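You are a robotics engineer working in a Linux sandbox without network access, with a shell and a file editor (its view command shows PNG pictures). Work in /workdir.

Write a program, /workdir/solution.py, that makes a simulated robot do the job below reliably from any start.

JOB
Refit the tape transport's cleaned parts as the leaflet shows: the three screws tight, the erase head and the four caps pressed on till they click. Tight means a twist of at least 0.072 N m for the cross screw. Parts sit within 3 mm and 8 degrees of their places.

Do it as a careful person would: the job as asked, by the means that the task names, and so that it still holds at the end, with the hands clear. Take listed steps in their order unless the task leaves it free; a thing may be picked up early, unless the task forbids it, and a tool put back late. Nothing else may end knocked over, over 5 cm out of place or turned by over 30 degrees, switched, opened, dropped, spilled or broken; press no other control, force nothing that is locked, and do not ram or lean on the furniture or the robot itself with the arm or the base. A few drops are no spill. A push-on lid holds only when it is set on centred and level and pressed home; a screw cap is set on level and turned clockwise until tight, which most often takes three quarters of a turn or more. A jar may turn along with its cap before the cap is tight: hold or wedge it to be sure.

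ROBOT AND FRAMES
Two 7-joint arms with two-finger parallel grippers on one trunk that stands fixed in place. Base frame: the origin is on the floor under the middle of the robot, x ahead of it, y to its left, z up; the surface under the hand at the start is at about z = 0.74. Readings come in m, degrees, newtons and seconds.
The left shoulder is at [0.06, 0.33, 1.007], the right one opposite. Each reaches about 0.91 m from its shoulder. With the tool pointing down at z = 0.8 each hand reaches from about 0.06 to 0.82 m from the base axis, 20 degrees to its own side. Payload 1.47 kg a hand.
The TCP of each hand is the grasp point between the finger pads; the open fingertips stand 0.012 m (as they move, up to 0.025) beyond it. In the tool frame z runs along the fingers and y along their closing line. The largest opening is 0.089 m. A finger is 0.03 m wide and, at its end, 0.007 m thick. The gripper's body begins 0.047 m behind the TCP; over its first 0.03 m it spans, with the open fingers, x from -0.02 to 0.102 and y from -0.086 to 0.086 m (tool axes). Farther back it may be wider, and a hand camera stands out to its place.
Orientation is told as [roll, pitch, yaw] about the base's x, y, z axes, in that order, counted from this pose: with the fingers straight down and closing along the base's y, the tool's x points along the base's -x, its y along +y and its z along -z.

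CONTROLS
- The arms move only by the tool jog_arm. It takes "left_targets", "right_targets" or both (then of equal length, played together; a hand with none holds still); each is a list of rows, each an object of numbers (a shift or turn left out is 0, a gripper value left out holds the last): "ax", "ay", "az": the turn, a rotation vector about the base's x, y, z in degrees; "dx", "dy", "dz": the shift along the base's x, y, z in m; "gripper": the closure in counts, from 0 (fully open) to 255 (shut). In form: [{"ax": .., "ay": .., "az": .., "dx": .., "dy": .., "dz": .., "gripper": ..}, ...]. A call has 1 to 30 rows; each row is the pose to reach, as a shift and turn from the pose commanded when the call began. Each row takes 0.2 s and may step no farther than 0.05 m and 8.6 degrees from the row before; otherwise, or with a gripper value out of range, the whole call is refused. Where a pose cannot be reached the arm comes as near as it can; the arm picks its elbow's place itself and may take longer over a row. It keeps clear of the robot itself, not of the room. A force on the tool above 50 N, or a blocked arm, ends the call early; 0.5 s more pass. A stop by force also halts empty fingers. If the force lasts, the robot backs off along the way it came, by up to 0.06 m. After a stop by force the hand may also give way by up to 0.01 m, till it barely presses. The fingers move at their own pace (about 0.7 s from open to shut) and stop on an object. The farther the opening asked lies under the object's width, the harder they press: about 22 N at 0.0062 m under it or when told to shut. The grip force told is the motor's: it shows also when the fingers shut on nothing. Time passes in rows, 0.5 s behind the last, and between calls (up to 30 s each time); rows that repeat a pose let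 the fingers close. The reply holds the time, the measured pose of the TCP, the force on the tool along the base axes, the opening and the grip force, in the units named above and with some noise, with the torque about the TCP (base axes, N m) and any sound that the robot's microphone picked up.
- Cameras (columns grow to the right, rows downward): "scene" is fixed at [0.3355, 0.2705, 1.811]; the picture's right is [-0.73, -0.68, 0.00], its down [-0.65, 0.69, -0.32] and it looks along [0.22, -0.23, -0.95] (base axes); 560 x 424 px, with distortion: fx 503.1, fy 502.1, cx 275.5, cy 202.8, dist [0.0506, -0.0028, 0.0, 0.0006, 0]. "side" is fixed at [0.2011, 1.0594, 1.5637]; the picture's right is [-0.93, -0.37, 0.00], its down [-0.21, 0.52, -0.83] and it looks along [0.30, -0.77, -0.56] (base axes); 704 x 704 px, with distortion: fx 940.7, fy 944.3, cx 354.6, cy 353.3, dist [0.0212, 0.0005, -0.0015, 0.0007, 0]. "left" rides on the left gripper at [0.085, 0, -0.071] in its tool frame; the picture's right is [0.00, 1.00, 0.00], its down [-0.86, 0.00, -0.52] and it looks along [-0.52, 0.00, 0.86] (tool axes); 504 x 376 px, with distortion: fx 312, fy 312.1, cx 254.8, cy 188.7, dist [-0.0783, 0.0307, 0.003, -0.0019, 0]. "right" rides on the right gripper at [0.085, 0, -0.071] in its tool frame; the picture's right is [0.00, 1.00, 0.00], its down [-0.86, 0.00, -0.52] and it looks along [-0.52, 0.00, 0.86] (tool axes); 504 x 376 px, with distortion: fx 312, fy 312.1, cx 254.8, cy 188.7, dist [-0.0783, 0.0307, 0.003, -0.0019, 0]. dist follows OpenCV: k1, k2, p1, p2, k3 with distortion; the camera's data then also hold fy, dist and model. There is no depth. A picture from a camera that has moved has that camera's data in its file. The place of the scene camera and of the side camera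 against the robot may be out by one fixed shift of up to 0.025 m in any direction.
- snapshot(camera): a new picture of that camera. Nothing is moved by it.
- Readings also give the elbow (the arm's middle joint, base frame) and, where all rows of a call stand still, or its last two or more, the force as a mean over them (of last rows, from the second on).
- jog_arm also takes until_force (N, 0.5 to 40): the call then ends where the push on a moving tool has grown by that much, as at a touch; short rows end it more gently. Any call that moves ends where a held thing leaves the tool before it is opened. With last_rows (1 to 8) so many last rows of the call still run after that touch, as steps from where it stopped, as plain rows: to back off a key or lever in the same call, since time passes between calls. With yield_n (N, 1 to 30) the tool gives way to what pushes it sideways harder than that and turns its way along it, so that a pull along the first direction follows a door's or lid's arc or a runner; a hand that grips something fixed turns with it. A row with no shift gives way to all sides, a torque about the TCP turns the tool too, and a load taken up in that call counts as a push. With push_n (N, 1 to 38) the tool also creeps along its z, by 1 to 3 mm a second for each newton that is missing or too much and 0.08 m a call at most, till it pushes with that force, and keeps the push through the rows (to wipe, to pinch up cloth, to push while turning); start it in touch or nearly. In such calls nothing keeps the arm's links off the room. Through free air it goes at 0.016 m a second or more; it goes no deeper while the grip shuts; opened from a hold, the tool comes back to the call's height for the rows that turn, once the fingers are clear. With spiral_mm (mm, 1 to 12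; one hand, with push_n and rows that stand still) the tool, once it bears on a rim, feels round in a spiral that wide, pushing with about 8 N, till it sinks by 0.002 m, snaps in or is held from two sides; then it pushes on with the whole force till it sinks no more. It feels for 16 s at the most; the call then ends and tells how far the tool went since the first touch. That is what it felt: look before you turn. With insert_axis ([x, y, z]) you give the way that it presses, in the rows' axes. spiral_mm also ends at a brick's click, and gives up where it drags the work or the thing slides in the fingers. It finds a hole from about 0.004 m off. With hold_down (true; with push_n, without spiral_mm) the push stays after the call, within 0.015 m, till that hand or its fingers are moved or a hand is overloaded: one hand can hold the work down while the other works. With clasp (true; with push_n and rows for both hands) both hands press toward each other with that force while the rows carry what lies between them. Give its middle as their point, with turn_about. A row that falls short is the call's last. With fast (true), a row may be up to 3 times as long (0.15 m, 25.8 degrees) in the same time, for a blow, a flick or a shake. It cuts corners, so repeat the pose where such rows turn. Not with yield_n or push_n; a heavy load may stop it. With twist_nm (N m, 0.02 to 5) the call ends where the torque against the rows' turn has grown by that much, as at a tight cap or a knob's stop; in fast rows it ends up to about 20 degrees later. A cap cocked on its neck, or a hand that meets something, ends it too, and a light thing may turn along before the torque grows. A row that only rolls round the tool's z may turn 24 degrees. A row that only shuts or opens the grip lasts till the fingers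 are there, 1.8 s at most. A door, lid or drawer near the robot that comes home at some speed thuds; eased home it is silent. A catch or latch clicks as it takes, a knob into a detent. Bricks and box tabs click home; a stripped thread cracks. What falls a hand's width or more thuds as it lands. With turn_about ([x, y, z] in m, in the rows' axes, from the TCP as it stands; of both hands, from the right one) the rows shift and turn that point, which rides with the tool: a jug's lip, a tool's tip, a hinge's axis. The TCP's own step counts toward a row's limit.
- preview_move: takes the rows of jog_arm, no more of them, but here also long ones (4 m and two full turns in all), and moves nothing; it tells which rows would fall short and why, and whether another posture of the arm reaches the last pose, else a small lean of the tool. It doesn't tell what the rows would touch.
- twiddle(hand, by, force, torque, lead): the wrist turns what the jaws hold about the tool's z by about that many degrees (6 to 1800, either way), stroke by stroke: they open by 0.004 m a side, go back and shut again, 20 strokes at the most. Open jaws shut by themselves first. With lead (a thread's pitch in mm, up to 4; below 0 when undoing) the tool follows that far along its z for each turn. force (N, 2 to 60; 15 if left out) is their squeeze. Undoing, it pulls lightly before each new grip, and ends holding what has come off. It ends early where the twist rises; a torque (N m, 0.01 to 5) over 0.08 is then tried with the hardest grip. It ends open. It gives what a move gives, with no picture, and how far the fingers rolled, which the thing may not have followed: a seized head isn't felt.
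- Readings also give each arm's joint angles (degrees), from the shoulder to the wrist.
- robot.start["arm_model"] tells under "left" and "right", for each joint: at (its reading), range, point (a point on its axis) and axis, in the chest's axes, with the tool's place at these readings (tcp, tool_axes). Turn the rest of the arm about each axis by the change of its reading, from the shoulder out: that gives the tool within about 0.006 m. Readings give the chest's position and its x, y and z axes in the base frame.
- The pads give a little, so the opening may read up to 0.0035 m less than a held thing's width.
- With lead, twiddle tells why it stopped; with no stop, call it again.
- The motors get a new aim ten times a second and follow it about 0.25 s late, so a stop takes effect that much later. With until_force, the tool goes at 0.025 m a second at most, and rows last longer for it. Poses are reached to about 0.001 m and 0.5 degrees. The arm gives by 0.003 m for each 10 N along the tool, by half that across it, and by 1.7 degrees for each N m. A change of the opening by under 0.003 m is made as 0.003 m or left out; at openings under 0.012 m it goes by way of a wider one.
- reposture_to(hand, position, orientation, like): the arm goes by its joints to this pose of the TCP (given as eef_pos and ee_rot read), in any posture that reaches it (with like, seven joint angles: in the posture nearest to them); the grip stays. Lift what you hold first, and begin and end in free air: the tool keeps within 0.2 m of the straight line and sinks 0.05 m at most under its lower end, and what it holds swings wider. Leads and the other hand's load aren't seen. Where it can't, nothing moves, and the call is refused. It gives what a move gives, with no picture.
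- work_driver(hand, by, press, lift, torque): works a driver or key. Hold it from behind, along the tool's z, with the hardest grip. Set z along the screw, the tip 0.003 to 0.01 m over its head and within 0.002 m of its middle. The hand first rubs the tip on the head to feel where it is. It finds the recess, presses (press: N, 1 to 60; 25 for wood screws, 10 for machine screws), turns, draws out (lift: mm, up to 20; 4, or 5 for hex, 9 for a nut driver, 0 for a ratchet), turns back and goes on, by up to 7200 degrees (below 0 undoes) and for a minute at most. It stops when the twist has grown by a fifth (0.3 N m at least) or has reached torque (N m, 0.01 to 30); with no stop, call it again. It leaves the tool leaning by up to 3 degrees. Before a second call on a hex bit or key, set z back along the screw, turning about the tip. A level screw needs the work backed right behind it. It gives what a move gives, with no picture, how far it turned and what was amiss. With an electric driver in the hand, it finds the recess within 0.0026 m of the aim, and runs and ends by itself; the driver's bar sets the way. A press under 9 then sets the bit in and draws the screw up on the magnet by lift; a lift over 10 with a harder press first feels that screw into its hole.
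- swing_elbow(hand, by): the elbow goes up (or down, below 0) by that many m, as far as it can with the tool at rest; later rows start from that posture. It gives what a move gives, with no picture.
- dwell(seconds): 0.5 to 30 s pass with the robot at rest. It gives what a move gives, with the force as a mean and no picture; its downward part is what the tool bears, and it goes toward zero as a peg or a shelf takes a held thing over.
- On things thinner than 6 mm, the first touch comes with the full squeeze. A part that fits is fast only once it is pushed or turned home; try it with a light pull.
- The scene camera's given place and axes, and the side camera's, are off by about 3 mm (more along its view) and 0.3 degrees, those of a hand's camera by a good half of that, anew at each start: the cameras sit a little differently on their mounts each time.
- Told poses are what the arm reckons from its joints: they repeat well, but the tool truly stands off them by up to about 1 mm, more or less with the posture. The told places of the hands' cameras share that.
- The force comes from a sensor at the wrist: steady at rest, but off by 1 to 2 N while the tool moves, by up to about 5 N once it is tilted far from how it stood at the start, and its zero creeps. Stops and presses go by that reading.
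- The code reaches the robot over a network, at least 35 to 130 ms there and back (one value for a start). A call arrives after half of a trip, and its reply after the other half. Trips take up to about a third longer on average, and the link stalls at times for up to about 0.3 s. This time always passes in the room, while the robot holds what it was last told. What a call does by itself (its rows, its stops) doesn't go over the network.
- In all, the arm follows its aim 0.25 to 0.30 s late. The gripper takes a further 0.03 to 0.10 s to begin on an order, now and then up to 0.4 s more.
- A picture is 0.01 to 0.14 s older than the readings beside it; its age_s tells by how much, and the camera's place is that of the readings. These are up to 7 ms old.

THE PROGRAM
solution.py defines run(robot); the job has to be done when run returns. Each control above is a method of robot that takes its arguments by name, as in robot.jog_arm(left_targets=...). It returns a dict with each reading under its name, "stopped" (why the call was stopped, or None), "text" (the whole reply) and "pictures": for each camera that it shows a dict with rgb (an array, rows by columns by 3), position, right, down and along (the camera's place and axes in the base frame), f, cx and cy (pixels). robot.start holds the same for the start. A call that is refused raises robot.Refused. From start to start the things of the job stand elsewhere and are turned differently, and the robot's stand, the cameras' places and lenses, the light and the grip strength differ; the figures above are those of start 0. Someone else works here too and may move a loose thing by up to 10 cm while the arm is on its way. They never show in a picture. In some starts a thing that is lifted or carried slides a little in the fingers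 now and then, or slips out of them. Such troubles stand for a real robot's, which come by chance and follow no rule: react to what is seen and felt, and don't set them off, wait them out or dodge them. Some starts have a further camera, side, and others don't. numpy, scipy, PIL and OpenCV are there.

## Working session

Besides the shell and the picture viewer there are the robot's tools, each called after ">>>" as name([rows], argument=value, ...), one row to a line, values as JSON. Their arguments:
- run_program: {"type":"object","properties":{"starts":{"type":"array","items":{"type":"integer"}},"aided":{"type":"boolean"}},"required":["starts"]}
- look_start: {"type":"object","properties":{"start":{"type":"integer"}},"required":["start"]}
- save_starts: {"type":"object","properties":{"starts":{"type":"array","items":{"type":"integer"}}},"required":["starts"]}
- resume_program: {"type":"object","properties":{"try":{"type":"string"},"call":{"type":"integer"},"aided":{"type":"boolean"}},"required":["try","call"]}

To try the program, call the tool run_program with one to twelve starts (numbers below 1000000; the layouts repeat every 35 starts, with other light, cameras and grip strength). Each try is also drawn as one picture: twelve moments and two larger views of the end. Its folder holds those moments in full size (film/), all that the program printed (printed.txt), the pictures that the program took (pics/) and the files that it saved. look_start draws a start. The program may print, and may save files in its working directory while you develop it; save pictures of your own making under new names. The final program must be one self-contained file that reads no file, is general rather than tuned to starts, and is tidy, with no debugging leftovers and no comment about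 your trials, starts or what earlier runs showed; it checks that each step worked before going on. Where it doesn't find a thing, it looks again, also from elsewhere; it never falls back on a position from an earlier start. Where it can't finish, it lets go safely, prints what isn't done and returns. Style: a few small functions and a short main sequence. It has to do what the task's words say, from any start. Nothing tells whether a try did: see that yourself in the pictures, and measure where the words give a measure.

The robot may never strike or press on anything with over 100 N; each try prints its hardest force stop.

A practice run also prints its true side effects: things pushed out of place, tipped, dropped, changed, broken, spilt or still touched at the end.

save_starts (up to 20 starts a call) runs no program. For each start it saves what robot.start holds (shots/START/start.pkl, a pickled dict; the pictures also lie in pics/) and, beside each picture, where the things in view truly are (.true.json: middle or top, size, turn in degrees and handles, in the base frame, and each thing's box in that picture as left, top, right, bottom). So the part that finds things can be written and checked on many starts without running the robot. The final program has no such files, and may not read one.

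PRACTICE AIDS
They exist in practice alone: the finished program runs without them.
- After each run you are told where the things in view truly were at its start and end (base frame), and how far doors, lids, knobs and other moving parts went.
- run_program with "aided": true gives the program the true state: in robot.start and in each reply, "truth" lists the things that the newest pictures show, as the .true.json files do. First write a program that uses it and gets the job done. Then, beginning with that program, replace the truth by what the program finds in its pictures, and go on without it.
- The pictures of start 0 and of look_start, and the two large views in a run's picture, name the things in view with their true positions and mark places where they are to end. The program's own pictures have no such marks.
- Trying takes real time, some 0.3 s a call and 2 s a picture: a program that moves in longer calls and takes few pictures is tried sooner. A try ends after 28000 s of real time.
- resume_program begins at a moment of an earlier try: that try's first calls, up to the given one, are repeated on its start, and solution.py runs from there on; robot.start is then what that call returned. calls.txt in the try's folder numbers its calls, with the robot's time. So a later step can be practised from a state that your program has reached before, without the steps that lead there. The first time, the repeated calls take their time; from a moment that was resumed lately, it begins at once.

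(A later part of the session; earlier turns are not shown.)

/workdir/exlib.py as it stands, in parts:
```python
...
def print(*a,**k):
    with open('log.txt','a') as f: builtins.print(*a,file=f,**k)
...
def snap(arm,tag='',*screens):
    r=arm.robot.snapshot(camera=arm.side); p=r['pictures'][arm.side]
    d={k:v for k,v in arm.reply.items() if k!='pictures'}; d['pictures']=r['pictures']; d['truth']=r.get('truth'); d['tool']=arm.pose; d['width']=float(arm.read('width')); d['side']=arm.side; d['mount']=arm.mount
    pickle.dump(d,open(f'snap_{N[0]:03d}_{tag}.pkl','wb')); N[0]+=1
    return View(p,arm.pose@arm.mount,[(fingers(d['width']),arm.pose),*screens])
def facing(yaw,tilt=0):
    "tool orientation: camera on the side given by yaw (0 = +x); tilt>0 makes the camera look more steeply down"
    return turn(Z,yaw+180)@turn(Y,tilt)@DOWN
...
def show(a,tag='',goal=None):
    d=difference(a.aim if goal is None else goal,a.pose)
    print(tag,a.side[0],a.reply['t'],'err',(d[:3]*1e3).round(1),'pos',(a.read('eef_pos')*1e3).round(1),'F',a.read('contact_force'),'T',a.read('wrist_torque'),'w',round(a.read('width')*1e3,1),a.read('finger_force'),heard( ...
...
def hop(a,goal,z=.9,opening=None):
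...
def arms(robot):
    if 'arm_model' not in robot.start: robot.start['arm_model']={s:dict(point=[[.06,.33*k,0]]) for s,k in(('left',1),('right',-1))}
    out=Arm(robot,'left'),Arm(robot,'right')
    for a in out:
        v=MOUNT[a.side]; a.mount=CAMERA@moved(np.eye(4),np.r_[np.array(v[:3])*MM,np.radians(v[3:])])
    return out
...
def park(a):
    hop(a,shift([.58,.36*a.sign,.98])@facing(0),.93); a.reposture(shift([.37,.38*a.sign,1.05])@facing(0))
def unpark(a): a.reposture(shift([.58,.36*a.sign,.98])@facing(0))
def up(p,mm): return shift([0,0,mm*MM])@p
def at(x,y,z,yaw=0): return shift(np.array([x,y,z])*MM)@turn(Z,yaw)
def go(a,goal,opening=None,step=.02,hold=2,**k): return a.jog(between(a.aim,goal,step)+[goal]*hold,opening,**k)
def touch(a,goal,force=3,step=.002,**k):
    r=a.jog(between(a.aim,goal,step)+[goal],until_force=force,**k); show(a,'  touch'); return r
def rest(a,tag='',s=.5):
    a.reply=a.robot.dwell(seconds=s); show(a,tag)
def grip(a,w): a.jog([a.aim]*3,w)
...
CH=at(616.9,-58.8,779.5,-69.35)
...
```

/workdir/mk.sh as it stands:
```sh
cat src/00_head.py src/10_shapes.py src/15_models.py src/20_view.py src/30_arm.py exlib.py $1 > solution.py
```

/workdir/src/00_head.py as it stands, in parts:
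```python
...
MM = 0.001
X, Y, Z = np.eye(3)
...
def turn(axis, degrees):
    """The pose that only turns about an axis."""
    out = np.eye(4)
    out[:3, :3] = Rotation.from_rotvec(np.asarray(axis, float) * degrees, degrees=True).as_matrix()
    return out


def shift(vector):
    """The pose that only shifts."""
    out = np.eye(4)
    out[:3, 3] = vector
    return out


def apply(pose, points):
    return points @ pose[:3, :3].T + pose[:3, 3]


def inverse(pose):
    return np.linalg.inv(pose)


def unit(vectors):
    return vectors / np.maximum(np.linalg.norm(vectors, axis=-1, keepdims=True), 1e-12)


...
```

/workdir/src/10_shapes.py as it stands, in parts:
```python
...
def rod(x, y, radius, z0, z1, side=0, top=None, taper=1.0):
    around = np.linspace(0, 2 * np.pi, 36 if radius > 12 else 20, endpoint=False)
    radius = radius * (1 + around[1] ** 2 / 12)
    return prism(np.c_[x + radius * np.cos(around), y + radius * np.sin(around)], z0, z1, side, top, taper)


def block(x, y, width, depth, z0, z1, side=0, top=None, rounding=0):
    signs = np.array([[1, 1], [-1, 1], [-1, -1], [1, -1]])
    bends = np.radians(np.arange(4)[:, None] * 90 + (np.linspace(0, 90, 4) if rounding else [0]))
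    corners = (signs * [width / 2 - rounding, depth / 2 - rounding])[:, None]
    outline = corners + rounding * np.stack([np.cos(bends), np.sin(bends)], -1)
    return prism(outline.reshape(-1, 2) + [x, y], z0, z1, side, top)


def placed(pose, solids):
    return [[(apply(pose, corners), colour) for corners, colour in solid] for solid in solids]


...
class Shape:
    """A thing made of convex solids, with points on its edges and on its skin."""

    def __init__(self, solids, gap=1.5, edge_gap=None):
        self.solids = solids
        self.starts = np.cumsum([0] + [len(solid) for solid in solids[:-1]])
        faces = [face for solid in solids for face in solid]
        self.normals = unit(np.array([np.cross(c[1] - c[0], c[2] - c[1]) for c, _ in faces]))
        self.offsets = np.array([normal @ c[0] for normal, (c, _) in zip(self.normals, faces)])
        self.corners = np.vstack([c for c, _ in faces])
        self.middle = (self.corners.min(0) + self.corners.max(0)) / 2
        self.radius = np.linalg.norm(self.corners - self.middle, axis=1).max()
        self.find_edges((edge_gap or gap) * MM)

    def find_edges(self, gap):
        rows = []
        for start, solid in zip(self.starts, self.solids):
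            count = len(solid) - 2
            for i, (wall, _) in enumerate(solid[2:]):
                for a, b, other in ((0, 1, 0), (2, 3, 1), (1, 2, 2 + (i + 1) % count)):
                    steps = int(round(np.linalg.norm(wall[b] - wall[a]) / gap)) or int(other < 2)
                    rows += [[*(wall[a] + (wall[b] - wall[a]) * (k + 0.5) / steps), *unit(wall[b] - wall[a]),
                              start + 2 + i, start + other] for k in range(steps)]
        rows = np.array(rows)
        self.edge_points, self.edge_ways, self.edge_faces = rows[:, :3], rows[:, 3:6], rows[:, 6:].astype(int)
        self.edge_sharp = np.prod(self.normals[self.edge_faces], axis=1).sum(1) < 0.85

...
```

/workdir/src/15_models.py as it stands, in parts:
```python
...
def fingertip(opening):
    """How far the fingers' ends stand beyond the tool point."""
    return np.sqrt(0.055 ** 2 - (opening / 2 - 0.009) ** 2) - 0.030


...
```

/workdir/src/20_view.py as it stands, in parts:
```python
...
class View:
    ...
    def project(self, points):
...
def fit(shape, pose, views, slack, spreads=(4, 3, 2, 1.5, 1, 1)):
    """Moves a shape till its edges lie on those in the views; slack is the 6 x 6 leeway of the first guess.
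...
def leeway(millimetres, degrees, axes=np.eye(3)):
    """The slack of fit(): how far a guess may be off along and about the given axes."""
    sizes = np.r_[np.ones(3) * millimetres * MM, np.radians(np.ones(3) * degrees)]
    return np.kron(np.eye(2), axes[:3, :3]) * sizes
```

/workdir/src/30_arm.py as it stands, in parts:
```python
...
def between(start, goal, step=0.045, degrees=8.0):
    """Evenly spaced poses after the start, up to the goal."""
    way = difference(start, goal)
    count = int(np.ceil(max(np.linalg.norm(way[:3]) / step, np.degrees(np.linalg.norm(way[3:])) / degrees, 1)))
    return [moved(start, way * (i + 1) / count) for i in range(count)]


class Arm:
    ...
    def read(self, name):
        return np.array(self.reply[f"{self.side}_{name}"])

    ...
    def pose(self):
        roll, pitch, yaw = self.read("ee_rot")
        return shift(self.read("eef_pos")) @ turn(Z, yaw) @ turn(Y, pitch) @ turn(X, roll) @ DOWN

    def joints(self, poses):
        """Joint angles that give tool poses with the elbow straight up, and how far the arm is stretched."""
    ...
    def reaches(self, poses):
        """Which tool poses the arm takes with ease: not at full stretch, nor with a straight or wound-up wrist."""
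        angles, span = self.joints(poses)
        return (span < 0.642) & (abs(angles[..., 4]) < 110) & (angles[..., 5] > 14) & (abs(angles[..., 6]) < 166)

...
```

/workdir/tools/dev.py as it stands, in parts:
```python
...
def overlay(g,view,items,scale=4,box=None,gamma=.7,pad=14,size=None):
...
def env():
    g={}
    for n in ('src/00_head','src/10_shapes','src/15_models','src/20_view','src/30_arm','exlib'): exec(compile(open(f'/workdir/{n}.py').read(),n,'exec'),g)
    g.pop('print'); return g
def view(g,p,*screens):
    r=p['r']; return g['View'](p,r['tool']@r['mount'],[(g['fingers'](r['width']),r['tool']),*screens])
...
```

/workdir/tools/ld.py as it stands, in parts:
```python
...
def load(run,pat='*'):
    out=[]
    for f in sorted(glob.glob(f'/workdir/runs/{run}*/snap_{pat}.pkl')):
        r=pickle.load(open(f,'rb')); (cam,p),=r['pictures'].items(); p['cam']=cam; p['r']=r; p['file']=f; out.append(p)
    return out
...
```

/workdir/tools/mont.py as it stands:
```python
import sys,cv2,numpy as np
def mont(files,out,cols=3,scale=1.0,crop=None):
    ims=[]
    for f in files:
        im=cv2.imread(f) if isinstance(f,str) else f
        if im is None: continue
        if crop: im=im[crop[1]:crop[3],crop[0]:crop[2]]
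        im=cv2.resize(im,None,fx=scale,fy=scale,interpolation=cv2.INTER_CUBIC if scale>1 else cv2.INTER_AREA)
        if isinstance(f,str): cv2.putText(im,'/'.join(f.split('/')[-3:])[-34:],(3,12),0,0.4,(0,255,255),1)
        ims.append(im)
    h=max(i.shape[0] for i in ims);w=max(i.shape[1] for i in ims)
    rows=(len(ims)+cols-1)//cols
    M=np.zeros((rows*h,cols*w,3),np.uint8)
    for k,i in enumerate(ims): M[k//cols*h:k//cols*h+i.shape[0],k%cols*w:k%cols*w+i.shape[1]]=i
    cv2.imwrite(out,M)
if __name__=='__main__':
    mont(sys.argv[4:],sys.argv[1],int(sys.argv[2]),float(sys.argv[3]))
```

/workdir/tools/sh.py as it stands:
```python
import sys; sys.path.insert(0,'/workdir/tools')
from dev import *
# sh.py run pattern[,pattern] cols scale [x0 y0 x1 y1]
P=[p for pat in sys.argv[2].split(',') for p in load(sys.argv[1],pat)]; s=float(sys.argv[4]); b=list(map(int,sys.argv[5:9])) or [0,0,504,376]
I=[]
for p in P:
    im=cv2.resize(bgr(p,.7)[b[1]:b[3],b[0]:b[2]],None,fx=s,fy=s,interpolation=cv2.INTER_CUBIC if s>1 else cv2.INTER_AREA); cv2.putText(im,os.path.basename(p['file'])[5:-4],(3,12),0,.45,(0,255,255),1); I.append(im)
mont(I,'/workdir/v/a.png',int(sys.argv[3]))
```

View /workdir/v/a.png

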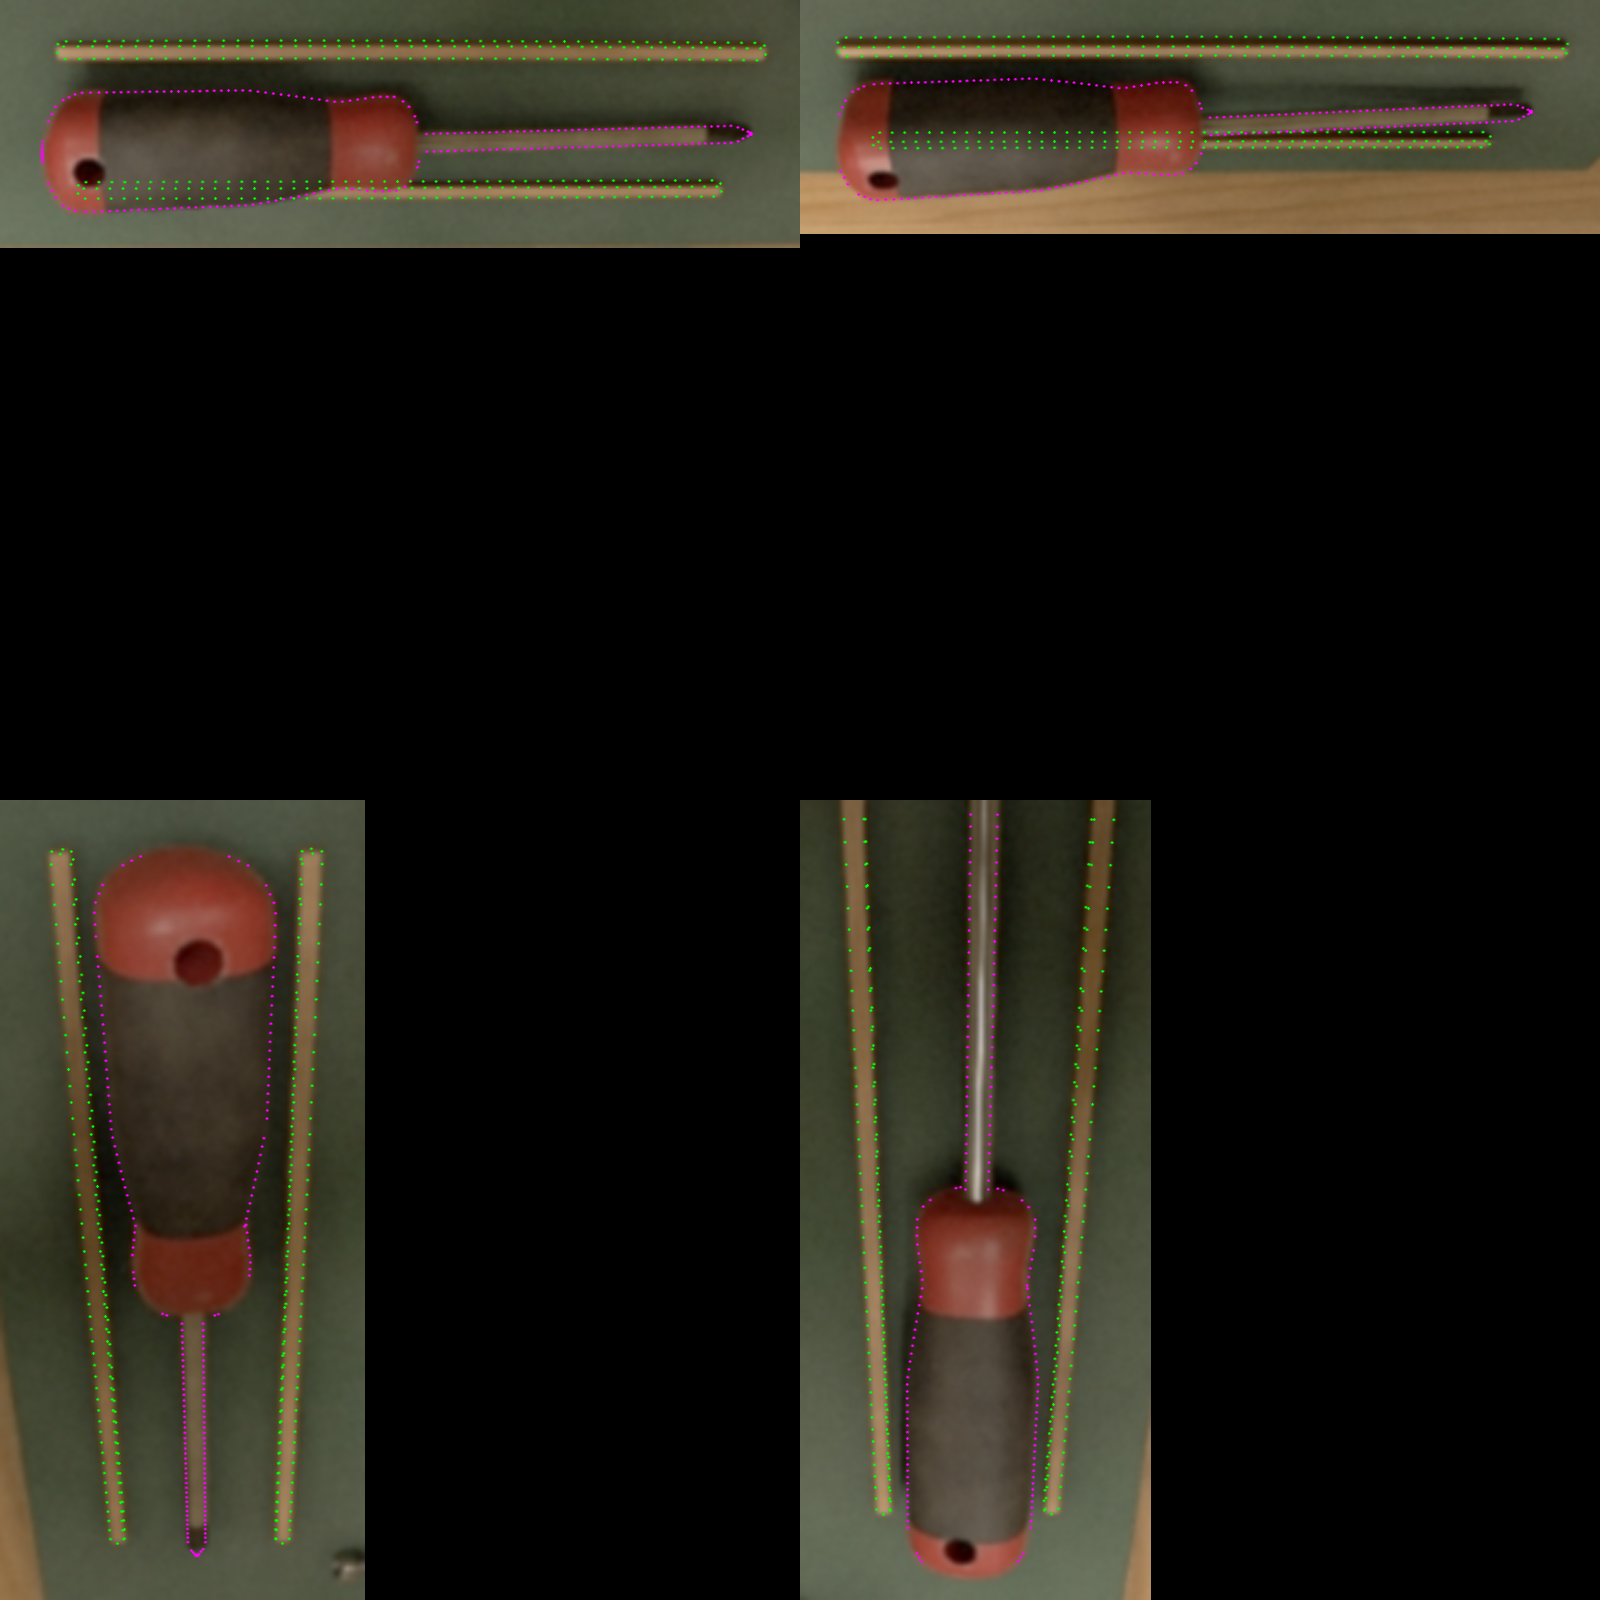

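```bash
cd /workdir && python - <<'E'
s=open('src/10_shapes.py').read()
s=s.replace('''def placed(''','''def lathe(profile):
    """Solids for a turned body through (z, radius) stations."""
    return [rod(0, 0, r0, z0, z1, taper=r1 / r0) for (z0, r0), (z1, r1) in zip(profile, profile[1:])]


def placed(''')
s=s.replace("def __init__(self, solids, gap=1.5, edge_gap=None):","def __init__(self, solids, gap=1.5, edge_gap=None, smooth=False):")
s=s.replace("self.find_edges((edge_gap or gap) * MM)","self.find_edges((edge_gap or gap) * MM, smooth)").replace("def find_edges(self, gap):","def find_edges(self, gap, smooth):")
s=s.replace("(1, 2, 2 + (i + 1) % count)):","(1, 2, 2 + (i + 1) % count))[2 * smooth:]:")
open('src/10_shapes.py','w').write(s)
open('src/15_models.py','a').write('''DRIVER = Shape(lathe([(0, 0.6), (4.5, 2.5), (100, 2.5), (100.1, 6), (101.5, 9.8), (105, 13), (111, 13.3), (122, 12),
                      (135, 14.1), (148, 16), (194, 16.4), (199, 14.2), (202.5, 8.5), (204, 2)]), smooth=True)
RAILS = Shape([block(x, 0, 4, 200, 0, 3.8) for x in (-24, 24)], 4)
''')
E
cat > exdrv.py <<'E'
def dfit(a,rel,tag='drv',*screens):
    v=snap(a,tag,*screens); p,q=fit(DRIVER,a.pose@rel,[v],leeway(np.array([2,.3,2]),np.array([1,2,1]),a.pose),(6,4,3,2,1.5,1,1))
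    new=inverse(a.pose)@p; print(' driver in',a.side,'tip',(new[:3,3]*1e3).round(1),'rear',(apply(new,Z*.204)*1e3).round(1),round(q,2)); return new
def fetch(L,R):
    d=at(532.2,-440,754.4,89.75)@turn(Y,86.84)
    g=shift(apply(d,Z*.128))@facing(-90,0); g[2,3]=.7535+fingertip(.026)
    hop(R,up(g,40),.87,.05); go(R,g); grip(R,0); rest(R,'grip'); rel=inverse(R.pose)@d; go(R,up(g,60)); rest(R,'lifted'); rel=dfit(R,rel)
    h=at(500,-30,970)@turn(X,30)@facing(-90); hop(R,h,.95); rest(R,'offer'); rel=dfit(R,rel); d=R.pose@rel
    z=-d[:3,2]; x=unit(X-z*(X@z)); t=shift(apply(d,Z*.178)); t[:3,:3]=np.c_[x,np.cross(z,x),z]
    unpark(L); pre=t@shift([0,0,-.07]); print(L.reaches(np.array(between(L.aim,pre)+[t])).all(),L.joints(t)); go(L,pre,.05,.045); show(L,'pre'); snap(L,'pre')
    touch(L,t,4,.005); snap(L,'at'); grip(L,0); rest(L,'both'); R.reply=L.reply; show(R,'both'); lrel=inverse(L.pose)@d
    grip(R,.05); go(R,R.aim@shift([0,0,-.06])); rest(L,'mine'); lrel=dfit(L,lrel); park(R); return lrel
E
cat exdrv.py > ex7.py; cat >> ex7.py <<'E'
def run(robot):
    L,R=arms(robot); go(R,up(R.aim,30))
    rel=fetch(L,R)
    go(L,at(560,60,1030)@facing(0),step=.04); rel=dfit(L,rel); pickle.dump(rel,open('rel.pkl','wb'))
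E
sh mk.sh ex7.py
```

```text
(no output)
```

>>> resume_program(try="013_start0", call=107)

```text
start 0: the program ran to its end; ended at 246 s after 27 calls; force stops 0; side effects: mech driver is still touched; picture: runs/018_start0/film.png
truly, at the start (base frame, m): tape transport chassis middle [0.617, -0.059, 0.781], turned -69.0 degrees; thrust washer middle [0.613, 0.13, 0.756], turned -90.0 degrees; supply reel table middle [0.703, 0.13, 0.759], turned -90.0 degrees; thrust washer middle [0.613, 0.19, 0.756], turned -90.0 degrees; take-up reel table middle [0.735, 0.245, 0.759], turned -172.0 degrees; idler wheel middle [0.605, 0.317, 0.754], turned -103.0 degrees; pinch roller middle [0.555, 0.257, 0.758], turned -121.0 degrees; guide roller middle [0.496, 0.17, 0.759], turned 86.0 degrees; guide roller middle [0.533, 0.14, 0.759], turned -141.0 degrees; guide roller middle [0.49, 0.273, 0.759], turned 42.0 degrees; head drum middle [0.596, 0.424, 0.746], turned 125.0 degrees; audio head middle [0.784, -0.156, 0.756], turned -55.0 degrees; retaining cap middle [0.684, -0.458, 0.753], turned 41.0 degrees; retaining cap middle [0.752, -0.434, 0.753], turned -28.0 degrees; retaining cap middle [0.645, -0.337, 0.753], turned 158.0 degrees; retaining cap middle [0.603, -0.504, 0.745], turned -23.0 degrees
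truly, at the end (base frame, m): tape transport chassis middle [0.617, -0.059, 0.781], turned -69.0 degrees; thrust washer middle [0.613, 0.13, 0.756], turned -90.0 degrees; supply reel table middle [0.703, 0.13, 0.759], turned -90.0 degrees; thrust washer middle [0.613, 0.19, 0.756], turned -90.0 degrees; take-up reel table middle [0.735, 0.245, 0.759], turned -172.0 degrees; idler wheel middle [0.605, 0.317, 0.754], turned -103.0 degrees; pinch roller middle [0.555, 0.257, 0.758], turned -121.0 degrees; guide roller middle [0.496, 0.17, 0.759], turned 86.0 degrees; guide roller middle [0.533, 0.14, 0.759], turned -141.0 degrees; guide roller middle [0.49, 0.273, 0.759], turned 42.0 degrees; head drum middle [0.649, -0.025, 0.802], turned -69.0 degrees; retaining cap middle [0.684, -0.458, 0.753], turned 41.0 degrees; retaining cap middle [0.752, -0.434, 0.753], turned -28.0 degrees; retaining cap middle [0.645, -0.337, 0.753], turned 158.0 degrees; retaining cap middle [0.603, -0.504, 0.745], turned -23.0 degrees; erase head middle [0.78, -0.392, 0.749], turned -74.0 degrees
```

```bash
cd /workdir && cat runs/018_start0/log.txt; python tools/sh.py 018 '*' 3 1
```

```text
grip r 213.0 err [-0.4  0.5  0.4] pos [ 532.4 -311.7  778.8] F [0.  0.7 0.3] T [-0.05  0.    0.  ] w 32.0 22.0 
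lifted r 215.7 err [-0.2 -0.   0.4] pos [ 532.6 -312.2  838.8] F [-0.1  0.3 -1.2] T [-0.03 -0.02  0.01] w 32.0 21.5 
 driver in right tip [128.4  -0.2  26.6] rear [-75.2  -0.3  13.2] 0.54
offer r 220.0 err [-0.4  0.1  0.4] pos [499.6 -29.9 970.4] F [ 0.6  0.1 -0.5] T [-0.05  0.08  0.05] w 32.0 22.0 
 driver in right tip [128.2  -0.5  27. ] rear [-75.3  -0.1  13.3] 0.48
True (array([ 18.2853,   4.0636,  -0.    , 123.8032,  70.8535,  56.8527, -26.5966]), np.float64(0.41525803658768906))
pre l 225.7 err [-0.3 -0.5  0.3] pos [ 499.3   78.3 1020.7] F [-0.4  0.   0.8] T [0.11 0.07 0.04] w 50.4 0.0 
  touch l 229.7 err [-0.  -0.2  0.3] pos [499.7  20.3 982.1] F [-0.5 -0.2  0.7] T [0.11 0.05 0.04] w 50.4 0.2 
both l 232.3 err [-0.  -0.1  0.3] pos [499.7  20.4 982.1] F [-0.5 -0.4  1.4] T [0.12 0.04 0.03] w 29.2 21.5 
both r 232.3 err [-0.5  0.1  0. ] pos [499.5 -29.9 970. ] F [ 0.7  0.3 -0.8] T [-0.08  0.1   0.03] w 32.0 22.5 
mine l 236.8 err [-0.  -0.3 -0.2] pos [499.7  20.2 981.6] F [-0.4 -0.1  0.7] T [0.15 0.05 0.04] w 29.2 22.6 
 driver in left tip [  4.4  -0.  178.6] rear [ -3.4  -0.6 -25.3] 0.5
 driver in left tip [  6.6  -0.5 178.6] rear [ -4.9  -0.5 -25. ] 0.46
```

View /workdir/v/a.png

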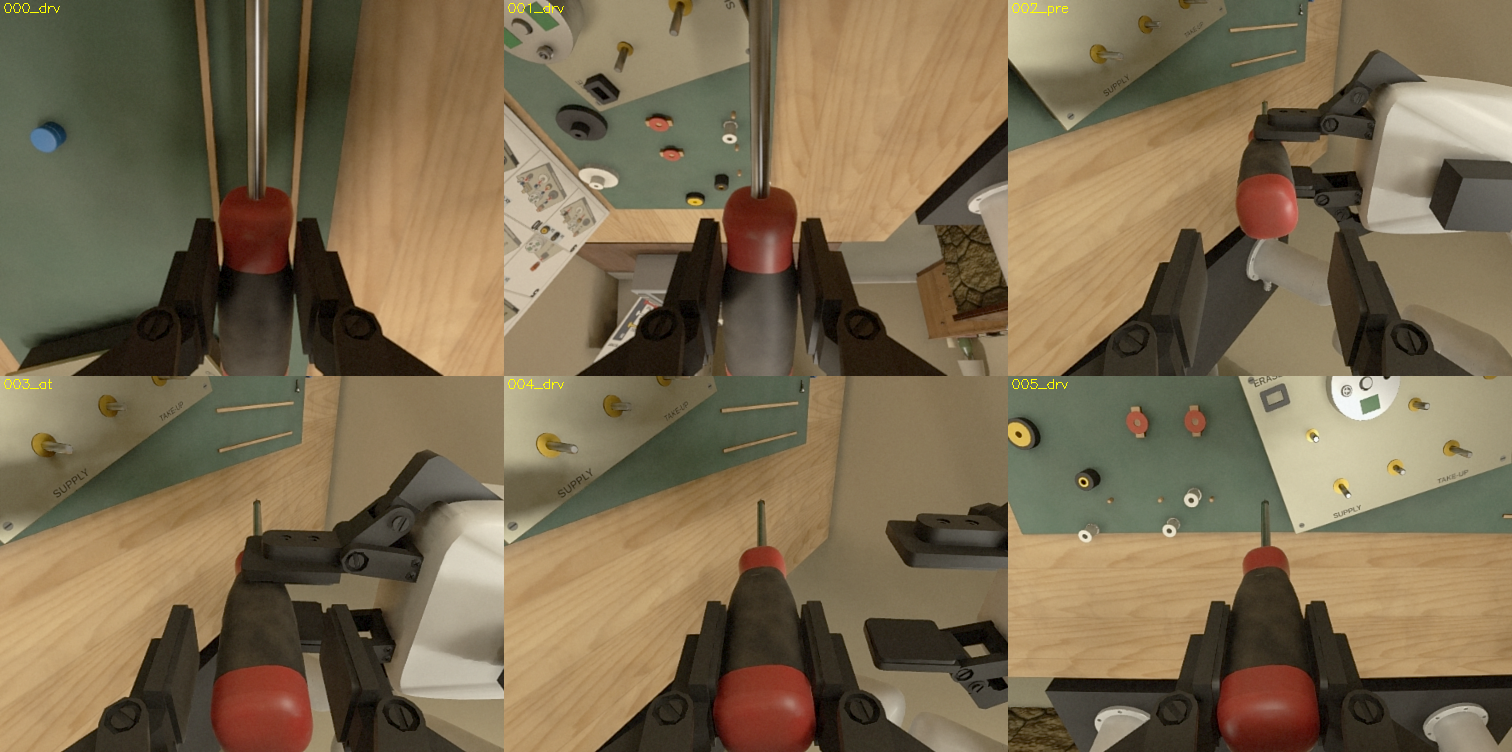

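```bash
cd /workdir && cat > /tmp/t6.py <<'E'
import sys; sys.path.insert(0,'/workdir/tools')
from dev import *
g=env(); globals().update(g); I=[]
for p in load('018','*')[3:]:
    v=view(g,p); po=p['r']['tool']@shift([0,0,.1786])@turn(X,180)
    I.append(overlay(g,v,[(DRIVER,po)],3,(180,110,330,376)))
    I.append(overlay(g,v,[(DRIVER,po)],12,(242,115,272,180)))
    print(v.project(apply(po,np.array([[0,0,0],[.001,0,0],[0,0,.001]]))))
mont(I,'/workdir/v/a.png',4)
E
python /tmp/t6.py
```

```text
[[256.6076 124.5568]
 [256.6088 123.4074]
 [256.6169 124.9595]]
[[256.6076 124.5568]
 [256.6088 123.4074]
 [256.6169 124.9595]]
[[256.6076 124.5568]
 [256.6088 123.4074]
 [256.6169 124.9595]]
```

View /workdir/v/a.png

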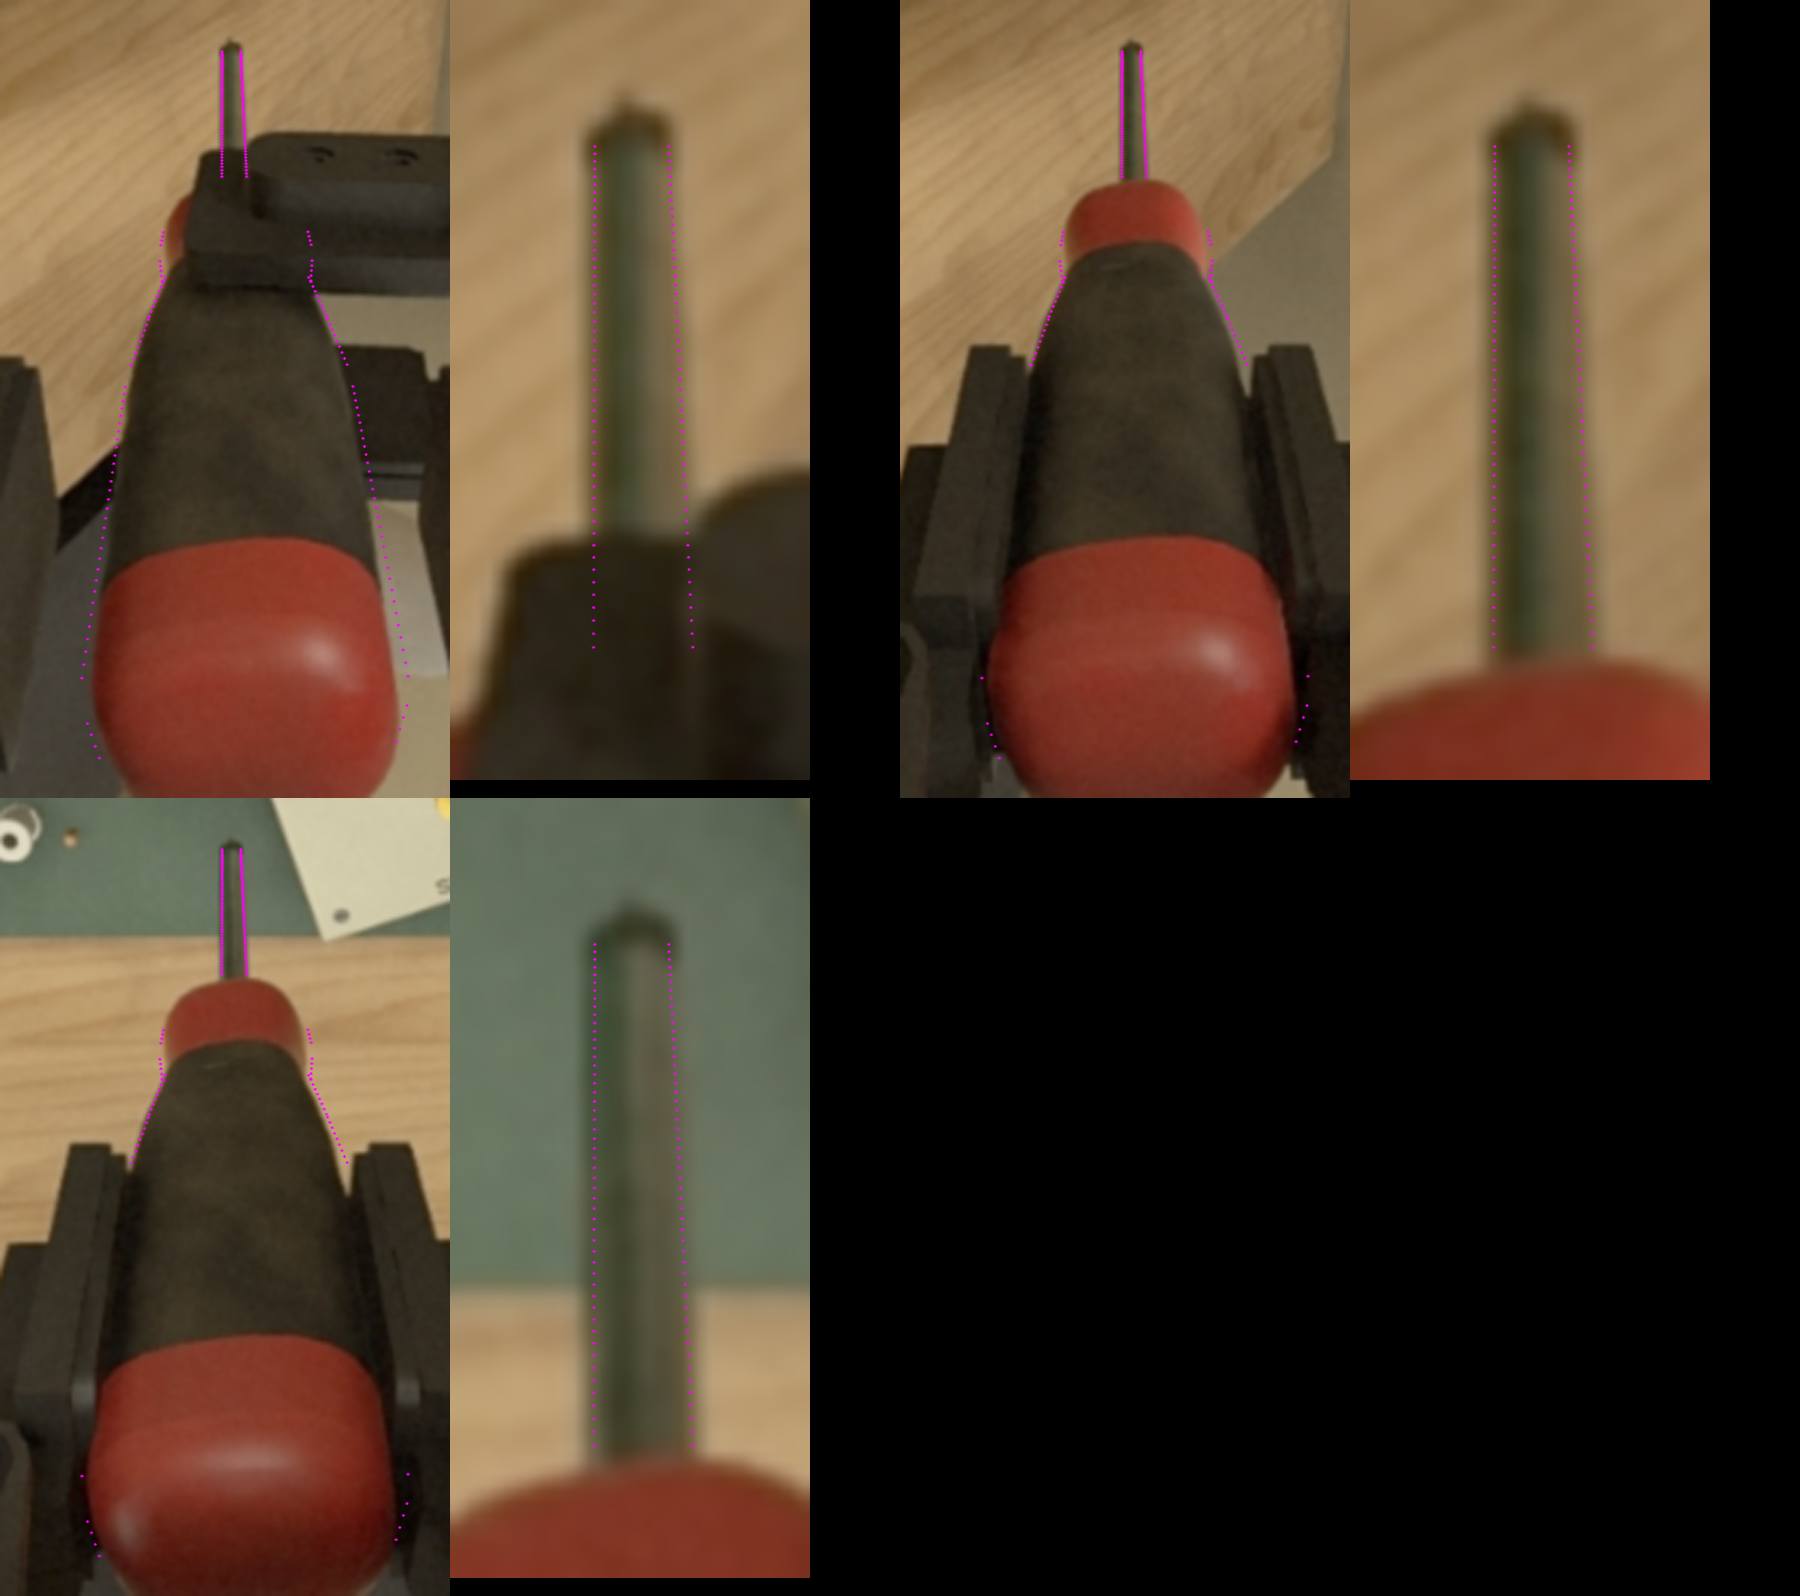

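```bash
cd /workdir && cat > ex8.py <<'E'
def run(robot):
    L,R=arms(robot)
    p=apply(CH,np.array([-38,42,40])*MM); g=shift(p)@facing(0)@shift([-.0007,0,-.1786]); print(L.joints(g))
    go(L,up(g,15),step=.03); go(L,g); show(L,'over'); snap(L,'over')
    for i in range(2):
        L.reply=robot.work_driver(hand='left',by=2500,press=10,lift=4,torque=.13); print(L.reply['text']); L.aim=L.pose; snap(L,'done')
        print({k:v for k,v in L.reply.items() if not k.startswith(('left_','right_','text','chest'))})
    go(L,up(L.aim,20)); snap(L,'up')
E
sh mk.sh ex8.py
```

```text
(no output)
```

>>> resume_program(try="018_start0", call=134)

```text
start 0: the program crashed; ended at 307 s after 4 calls; force stops 0; side effects: mech driver is still touched; picture: runs/019_start0/film.png
truly, at the start (base frame, m): tape transport chassis middle [0.617, -0.059, 0.781], turned -69.0 degrees; thrust washer middle [0.613, 0.13, 0.756], turned -90.0 degrees; supply reel table middle [0.703, 0.13, 0.759], turned -90.0 degrees; thrust washer middle [0.613, 0.19, 0.756], turned -90.0 degrees; take-up reel table middle [0.735, 0.245, 0.759], turned -172.0 degrees; idler wheel middle [0.605, 0.317, 0.754], turned -103.0 degrees; pinch roller middle [0.555, 0.257, 0.758], turned -121.0 degrees; guide roller middle [0.496, 0.17, 0.759], turned 86.0 degrees; guide roller middle [0.533, 0.14, 0.759], turned -141.0 degrees; guide roller middle [0.49, 0.273, 0.759], turned 42.0 degrees; head drum middle [0.596, 0.424, 0.746], turned 125.0 degrees; audio head middle [0.784, -0.156, 0.756], turned -55.0 degrees; retaining cap middle [0.684, -0.458, 0.753], turned 41.0 degrees; retaining cap middle [0.752, -0.434, 0.753], turned -28.0 degrees; retaining cap middle [0.645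, -0.337, 0.753], turned 158.0 degrees; retaining cap middle [0.603, -0.504, 0.745], turned -23.0 degrees
truly, at the end (base frame, m): tape transport chassis middle [0.617, -0.059, 0.781], turned -69.0 degrees; thrust washer middle [0.613, 0.13, 0.756], turned -90.0 degrees; supply reel table middle [0.703, 0.13, 0.759], turned -90.0 degrees; thrust washer middle [0.613, 0.19, 0.756], turned -90.0 degrees; take-up reel table middle [0.735, 0.245, 0.759], turned -172.0 degrees; idler wheel middle [0.605, 0.317, 0.754], turned -103.0 degrees; pinch roller middle [0.555, 0.257, 0.758], turned -121.0 degrees; guide roller middle [0.496, 0.17, 0.759], turned 86.0 degrees; guide roller middle [0.533, 0.14, 0.759], turned -141.0 degrees; guide roller middle [0.49, 0.273, 0.759], turned 42.0 degrees; head drum middle [0.649, -0.025, 0.802], turned -69.0 degrees; audio head middle [0.689, -0.083, 0.802], turned -69.0 degrees; retaining cap middle [0.684, -0.458, 0.753], turned 41.0 degrees; retaining cap middle [0.752, -0.434, 0.753], turned -28.0 degrees; retaining cap middle [0.645, -0.337, 0.753], turned 158.0 degrees; retaining cap middle [0.603, -0.504, 0.745], turned -23.0 degrees
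Traceback (most recent call last):
  File "solution.py", line 484, in run
    L.reply=robot.work_driver(hand='left',by=2500,press=10,lift=4,torque=.13); print(L.reply['text']); L.aim=L.pose; snap(L,'done')
            ~~~~~~~~~~~~~~~~~^^^^^^^^^^^^^^^^^^^^^^^^^^^^^^^^^^^^^^^^^^^^^^^^
Refused: the controller broke the call off; the robot may have moved
```

```bash
cd /workdir && grep -v '^right\|^chest' runs/019_start0/log.txt; python tools/sh.py 019 '*' 4 3 190 70 320 200
```

```text
(array([30.1735, 49.715 , -0.    , 38.4241,  0.    , 91.8609, 30.1735]), np.float64(0.6430002650148744))
over l 249.0 err [-0.7 -0.3  0.2] pos [641.4  -8.7 998.3] F [ 0.4  0.  -0.8] T [-0.01  0.06  0.  ] w 29.2 21.7 
```

View /workdir/v/a.png

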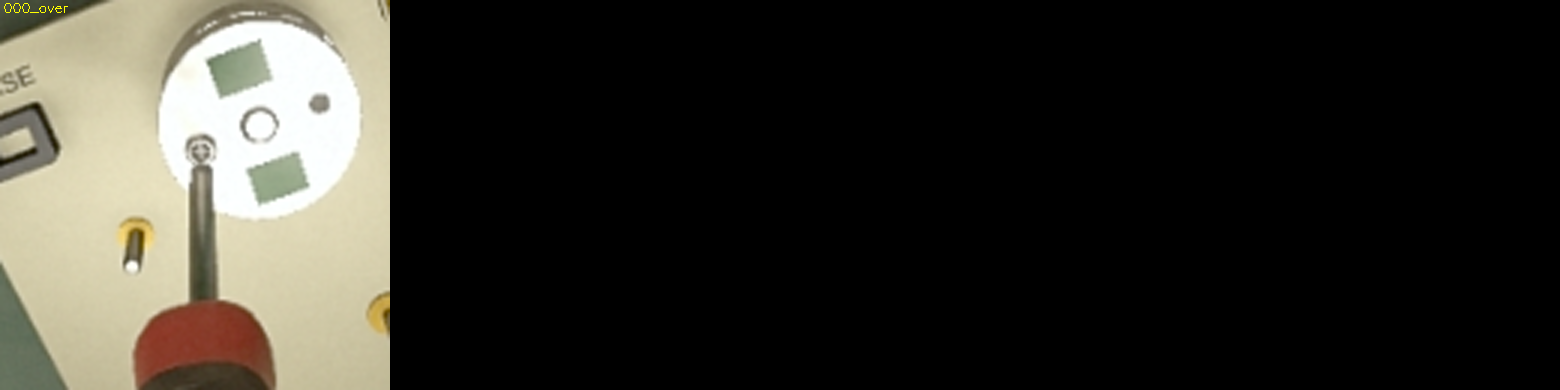

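```bash
cd /workdir && cat runs/019_start0/printed.txt | tail -5; tail -3 runs/019_start0/calls.txt; cat > ex8.py <<'E'
def work(a,**k):
    t=a.reply['t']
    try:
        a.reply=a.robot.work_driver(hand=a.side,**k); print({k:v for k,v in a.reply.items() if not k.startswith(('left_','right_','text','chest'))})
    except a.robot.Refused as e:
        print('REFUSED',e); a.reply=a.robot.dwell(seconds=.5)
    a.aim=a.pose; show(a,'work %.0fs'%(a.reply['t']-t)); print(' rot',a.read('ee_rot'),a.read('joint angles')); snap(a,'done')
def run(robot):
    L,R=arms(robot)
    for i in range(5): work(L,by=450,press=10,lift=4,torque=.13)
    go(L,up(L.aim,20)); snap(L,'up')
E
sh mk.sh ex8.py
```

```text
           ~~~~~~~~~~~~^^
Refused: the controller broke the call off; the robot may have moved
135 247.8 s jog_arm
136 249.0 s jog_arm
137 249.0 s snapshot
```

>>> resume_program(try="019_start0", call=136)

```text
start 0: the program ran to its end; ended at 381 s after 12 calls; force stops 0; side effects: mech driver is still touched; picture: runs/020_start0/film.png
truly, at the start (base frame, m): tape transport chassis middle [0.617, -0.059, 0.781], turned -69.0 degrees; thrust washer middle [0.613, 0.13, 0.756], turned -90.0 degrees; supply reel table middle [0.703, 0.13, 0.759], turned -90.0 degrees; thrust washer middle [0.613, 0.19, 0.756], turned -90.0 degrees; take-up reel table middle [0.735, 0.245, 0.759], turned -172.0 degrees; idler wheel middle [0.605, 0.317, 0.754], turned -103.0 degrees; pinch roller middle [0.555, 0.257, 0.758], turned -121.0 degrees; guide roller middle [0.496, 0.17, 0.759], turned 86.0 degrees; guide roller middle [0.533, 0.14, 0.759], turned -141.0 degrees; guide roller middle [0.49, 0.273, 0.759], turned 42.0 degrees; head drum middle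 [0.596, 0.424, 0.746], turned 125.0 degrees; audio head middle [0.784, -0.156, 0.756], turned -55.0 degrees; retaining cap middle [0.684, -0.458, 0.753], turned 41.0 degrees; retaining cap middle [0.752, -0.434, 0.753], turned -28.0 degrees; retaining cap middle [0.645, -0.337, 0.753], turned 158.0 degrees; retaining cap middle [0.603, -0.504, 0.745], turned -23.0 degrees
truly, at the end (base frame, m): tape transport chassis middle [0.617, -0.059, 0.781], turned -69.0 degrees; thrust washer middle [0.613, 0.13, 0.756], turned -90.0 degrees; supply reel table middle [0.703, 0.13, 0.759], turned -90.0 degrees; thrust washer middle [0.613, 0.19, 0.756], turned -90.0 degrees; take-up reel table middle [0.735, 0.245, 0.759], turned -172.0 degrees; idler wheel middle [0.605, 0.317, 0.754], turned -103.0 degrees; pinch roller middle [0.555, 0.257, 0.758], turned -121.0 degrees; guide roller middle [0.496, 0.17, 0.759], turned 86.0 degrees; guide roller middle [0.533, 0.14, 0.759], turned -141.0 degrees; guide roller middle [0.49, 0.273, 0.759], turned 42.0 degrees; head drum middle [0.649, -0.025, 0.802], turned -69.0 degrees; audio head middle [0.689, -0.084, 0.802], turned -69.0 degrees; retaining cap middle [0.684, -0.458, 0.753], turned 41.0 degrees; retaining cap middle [0.752, -0.434, 0.753], turned -28.0 degrees; retaining cap middle [0.645, -0.337, 0.753], turned 158.0 degrees; retaining cap middle [0.603, -0.504, 0.745], turned -23.0 degrees
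```

```bash
cd /workdir && cat runs/020_start0/log.txt; python tools/sh.py 020 '*' 6 2.2 200 70 310 200
```

```text
{'stopped': None, 't': 307.1, 'turned': 448.0, 'pictures': {}}
work 58s l 307.1 err [0. 0. 0.] pos [640.8  -8.  993.4] F [ 0.5 -0.3  0.4] T [-0.07 -0.02  0.  ] w 29.2 21.9 turned: 448.0
 rot [ 0.3  0.3 33.8] [  19.8   51.3   27.8   39.6  -21.2   92.7 -109.1]
{'stopped': None, 't': 339.7, 'turned': 449.0, 'pictures': {}}
work 33s l 339.7 err [0. 0. 0.] pos [641.6  -7.7 991.8] F [ 0.4 -0.3 -0.2] T [-0.04  0.    0.01] w 29.2 22.0 turned: 449.0
 rot [  0.2   1.  144.1] [25.3 46.5 10.8 45.8 -7.6 87.3 -2.9]
{'stopped': None, 't': 369.1, 'turned': 447.0, 'pictures': {}}
work 29s l 369.1 err [0. 0. 0.] pos [641.8  -8.3 989.8] F [ 0.3 -0.3  0.1] T [-0.06 -0.05  0.01] w 29.2 22.1 turned: 447.0
 rot [   0.5    1.6 -108.9] [ 33.5  48.   -6.6  43.    3.3  89.  100.2]
{'stopped': 'the twist has grown', 't': 371.8, 'turned': 7.0, 'pictures': {}}
work 3s l 371.8 err [0. 0. 0.] pos [641.8  -9.3 988.4] F [-0.1  0.3  1.3] T [-0.12 -0.01 -0.02] w 29.2 22.0 turned: 7.0 | stopped: the twist has grown
 rot [   0.4    1.8 -119. ] [33.1 47.8 -5.2 43.6  2.  88.4 90.5]
{'stopped': 'the twist has grown', 't': 379.8, 'turned': 0.0, 'pictures': {}}
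work 8s l 379.8 err [0. 0. 0.] pos [641.9  -8.  988.5] F [0.1 0.1 0.4] T [-0.01  0.01  0.  ] w 29.2 21.6 turned: 0.0 | stopped: the twist has grown
 rot [   0.5    1.6 -133.6] [32.  46.2 -3.  46.5  0.7 86.5 76.3]
```

View /workdir/v/a.png

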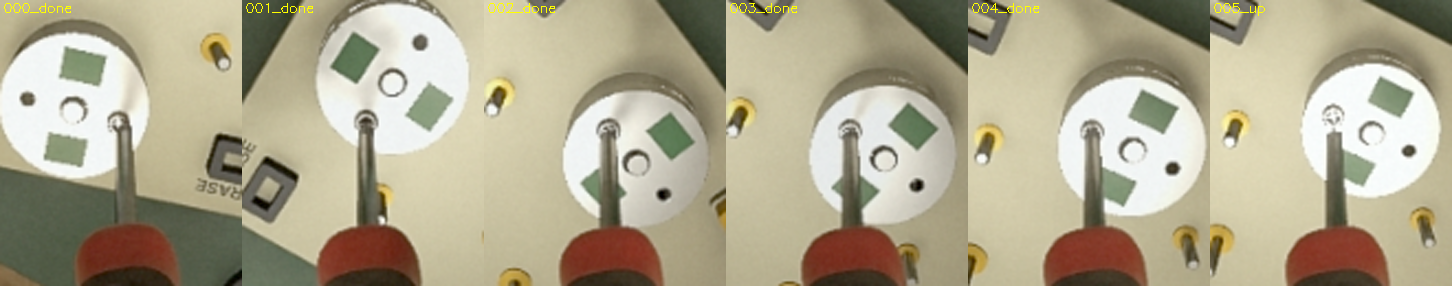

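```bash
cd /workdir
python - <<'E'
s=open('/workdir/ex8.py').read(); s=s[:s.index('def run')]
open('/workdir/exwork.py','w').write(s)
open('/workdir/ex8.py','w').write(s+'''def run(robot):
    L,R=arms(robot); z=40
    def over(lean,z):
        p=apply(CH,np.array([-38,42,z])*MM); d=unit((p-L.shoulder)*[1,1,0])
        g=shift(p)@turn(np.cross(d,Z),lean)@facing(0)@shift([-.0007,0,-.1786])
        hop(L,up(g,10),.9); go(L,g); print('LEAN',lean,L.joints(g)[1]); snap(L,'over')
    for lean in (6,10,14):
        over(lean,40); work(L,by=360,press=10,lift=4,torque=.13); go(L,L.aim@shift([0,0,-.01]))
    over(10,38)
    for i in range(4):
        work(L,by=360,press=10,lift=4,torque=.13)
        if L.reply['stopped']: break
    go(L,L.aim@shift([0,0,-.01])); over(2,37)
    for t in (.13,.2,.3,.45,.7): print('TORQUE',t); work(L,by=120,press=15,lift=4,torque=t)
''')
E
sh mk.sh ex8.py
```

```text
(no output)
```

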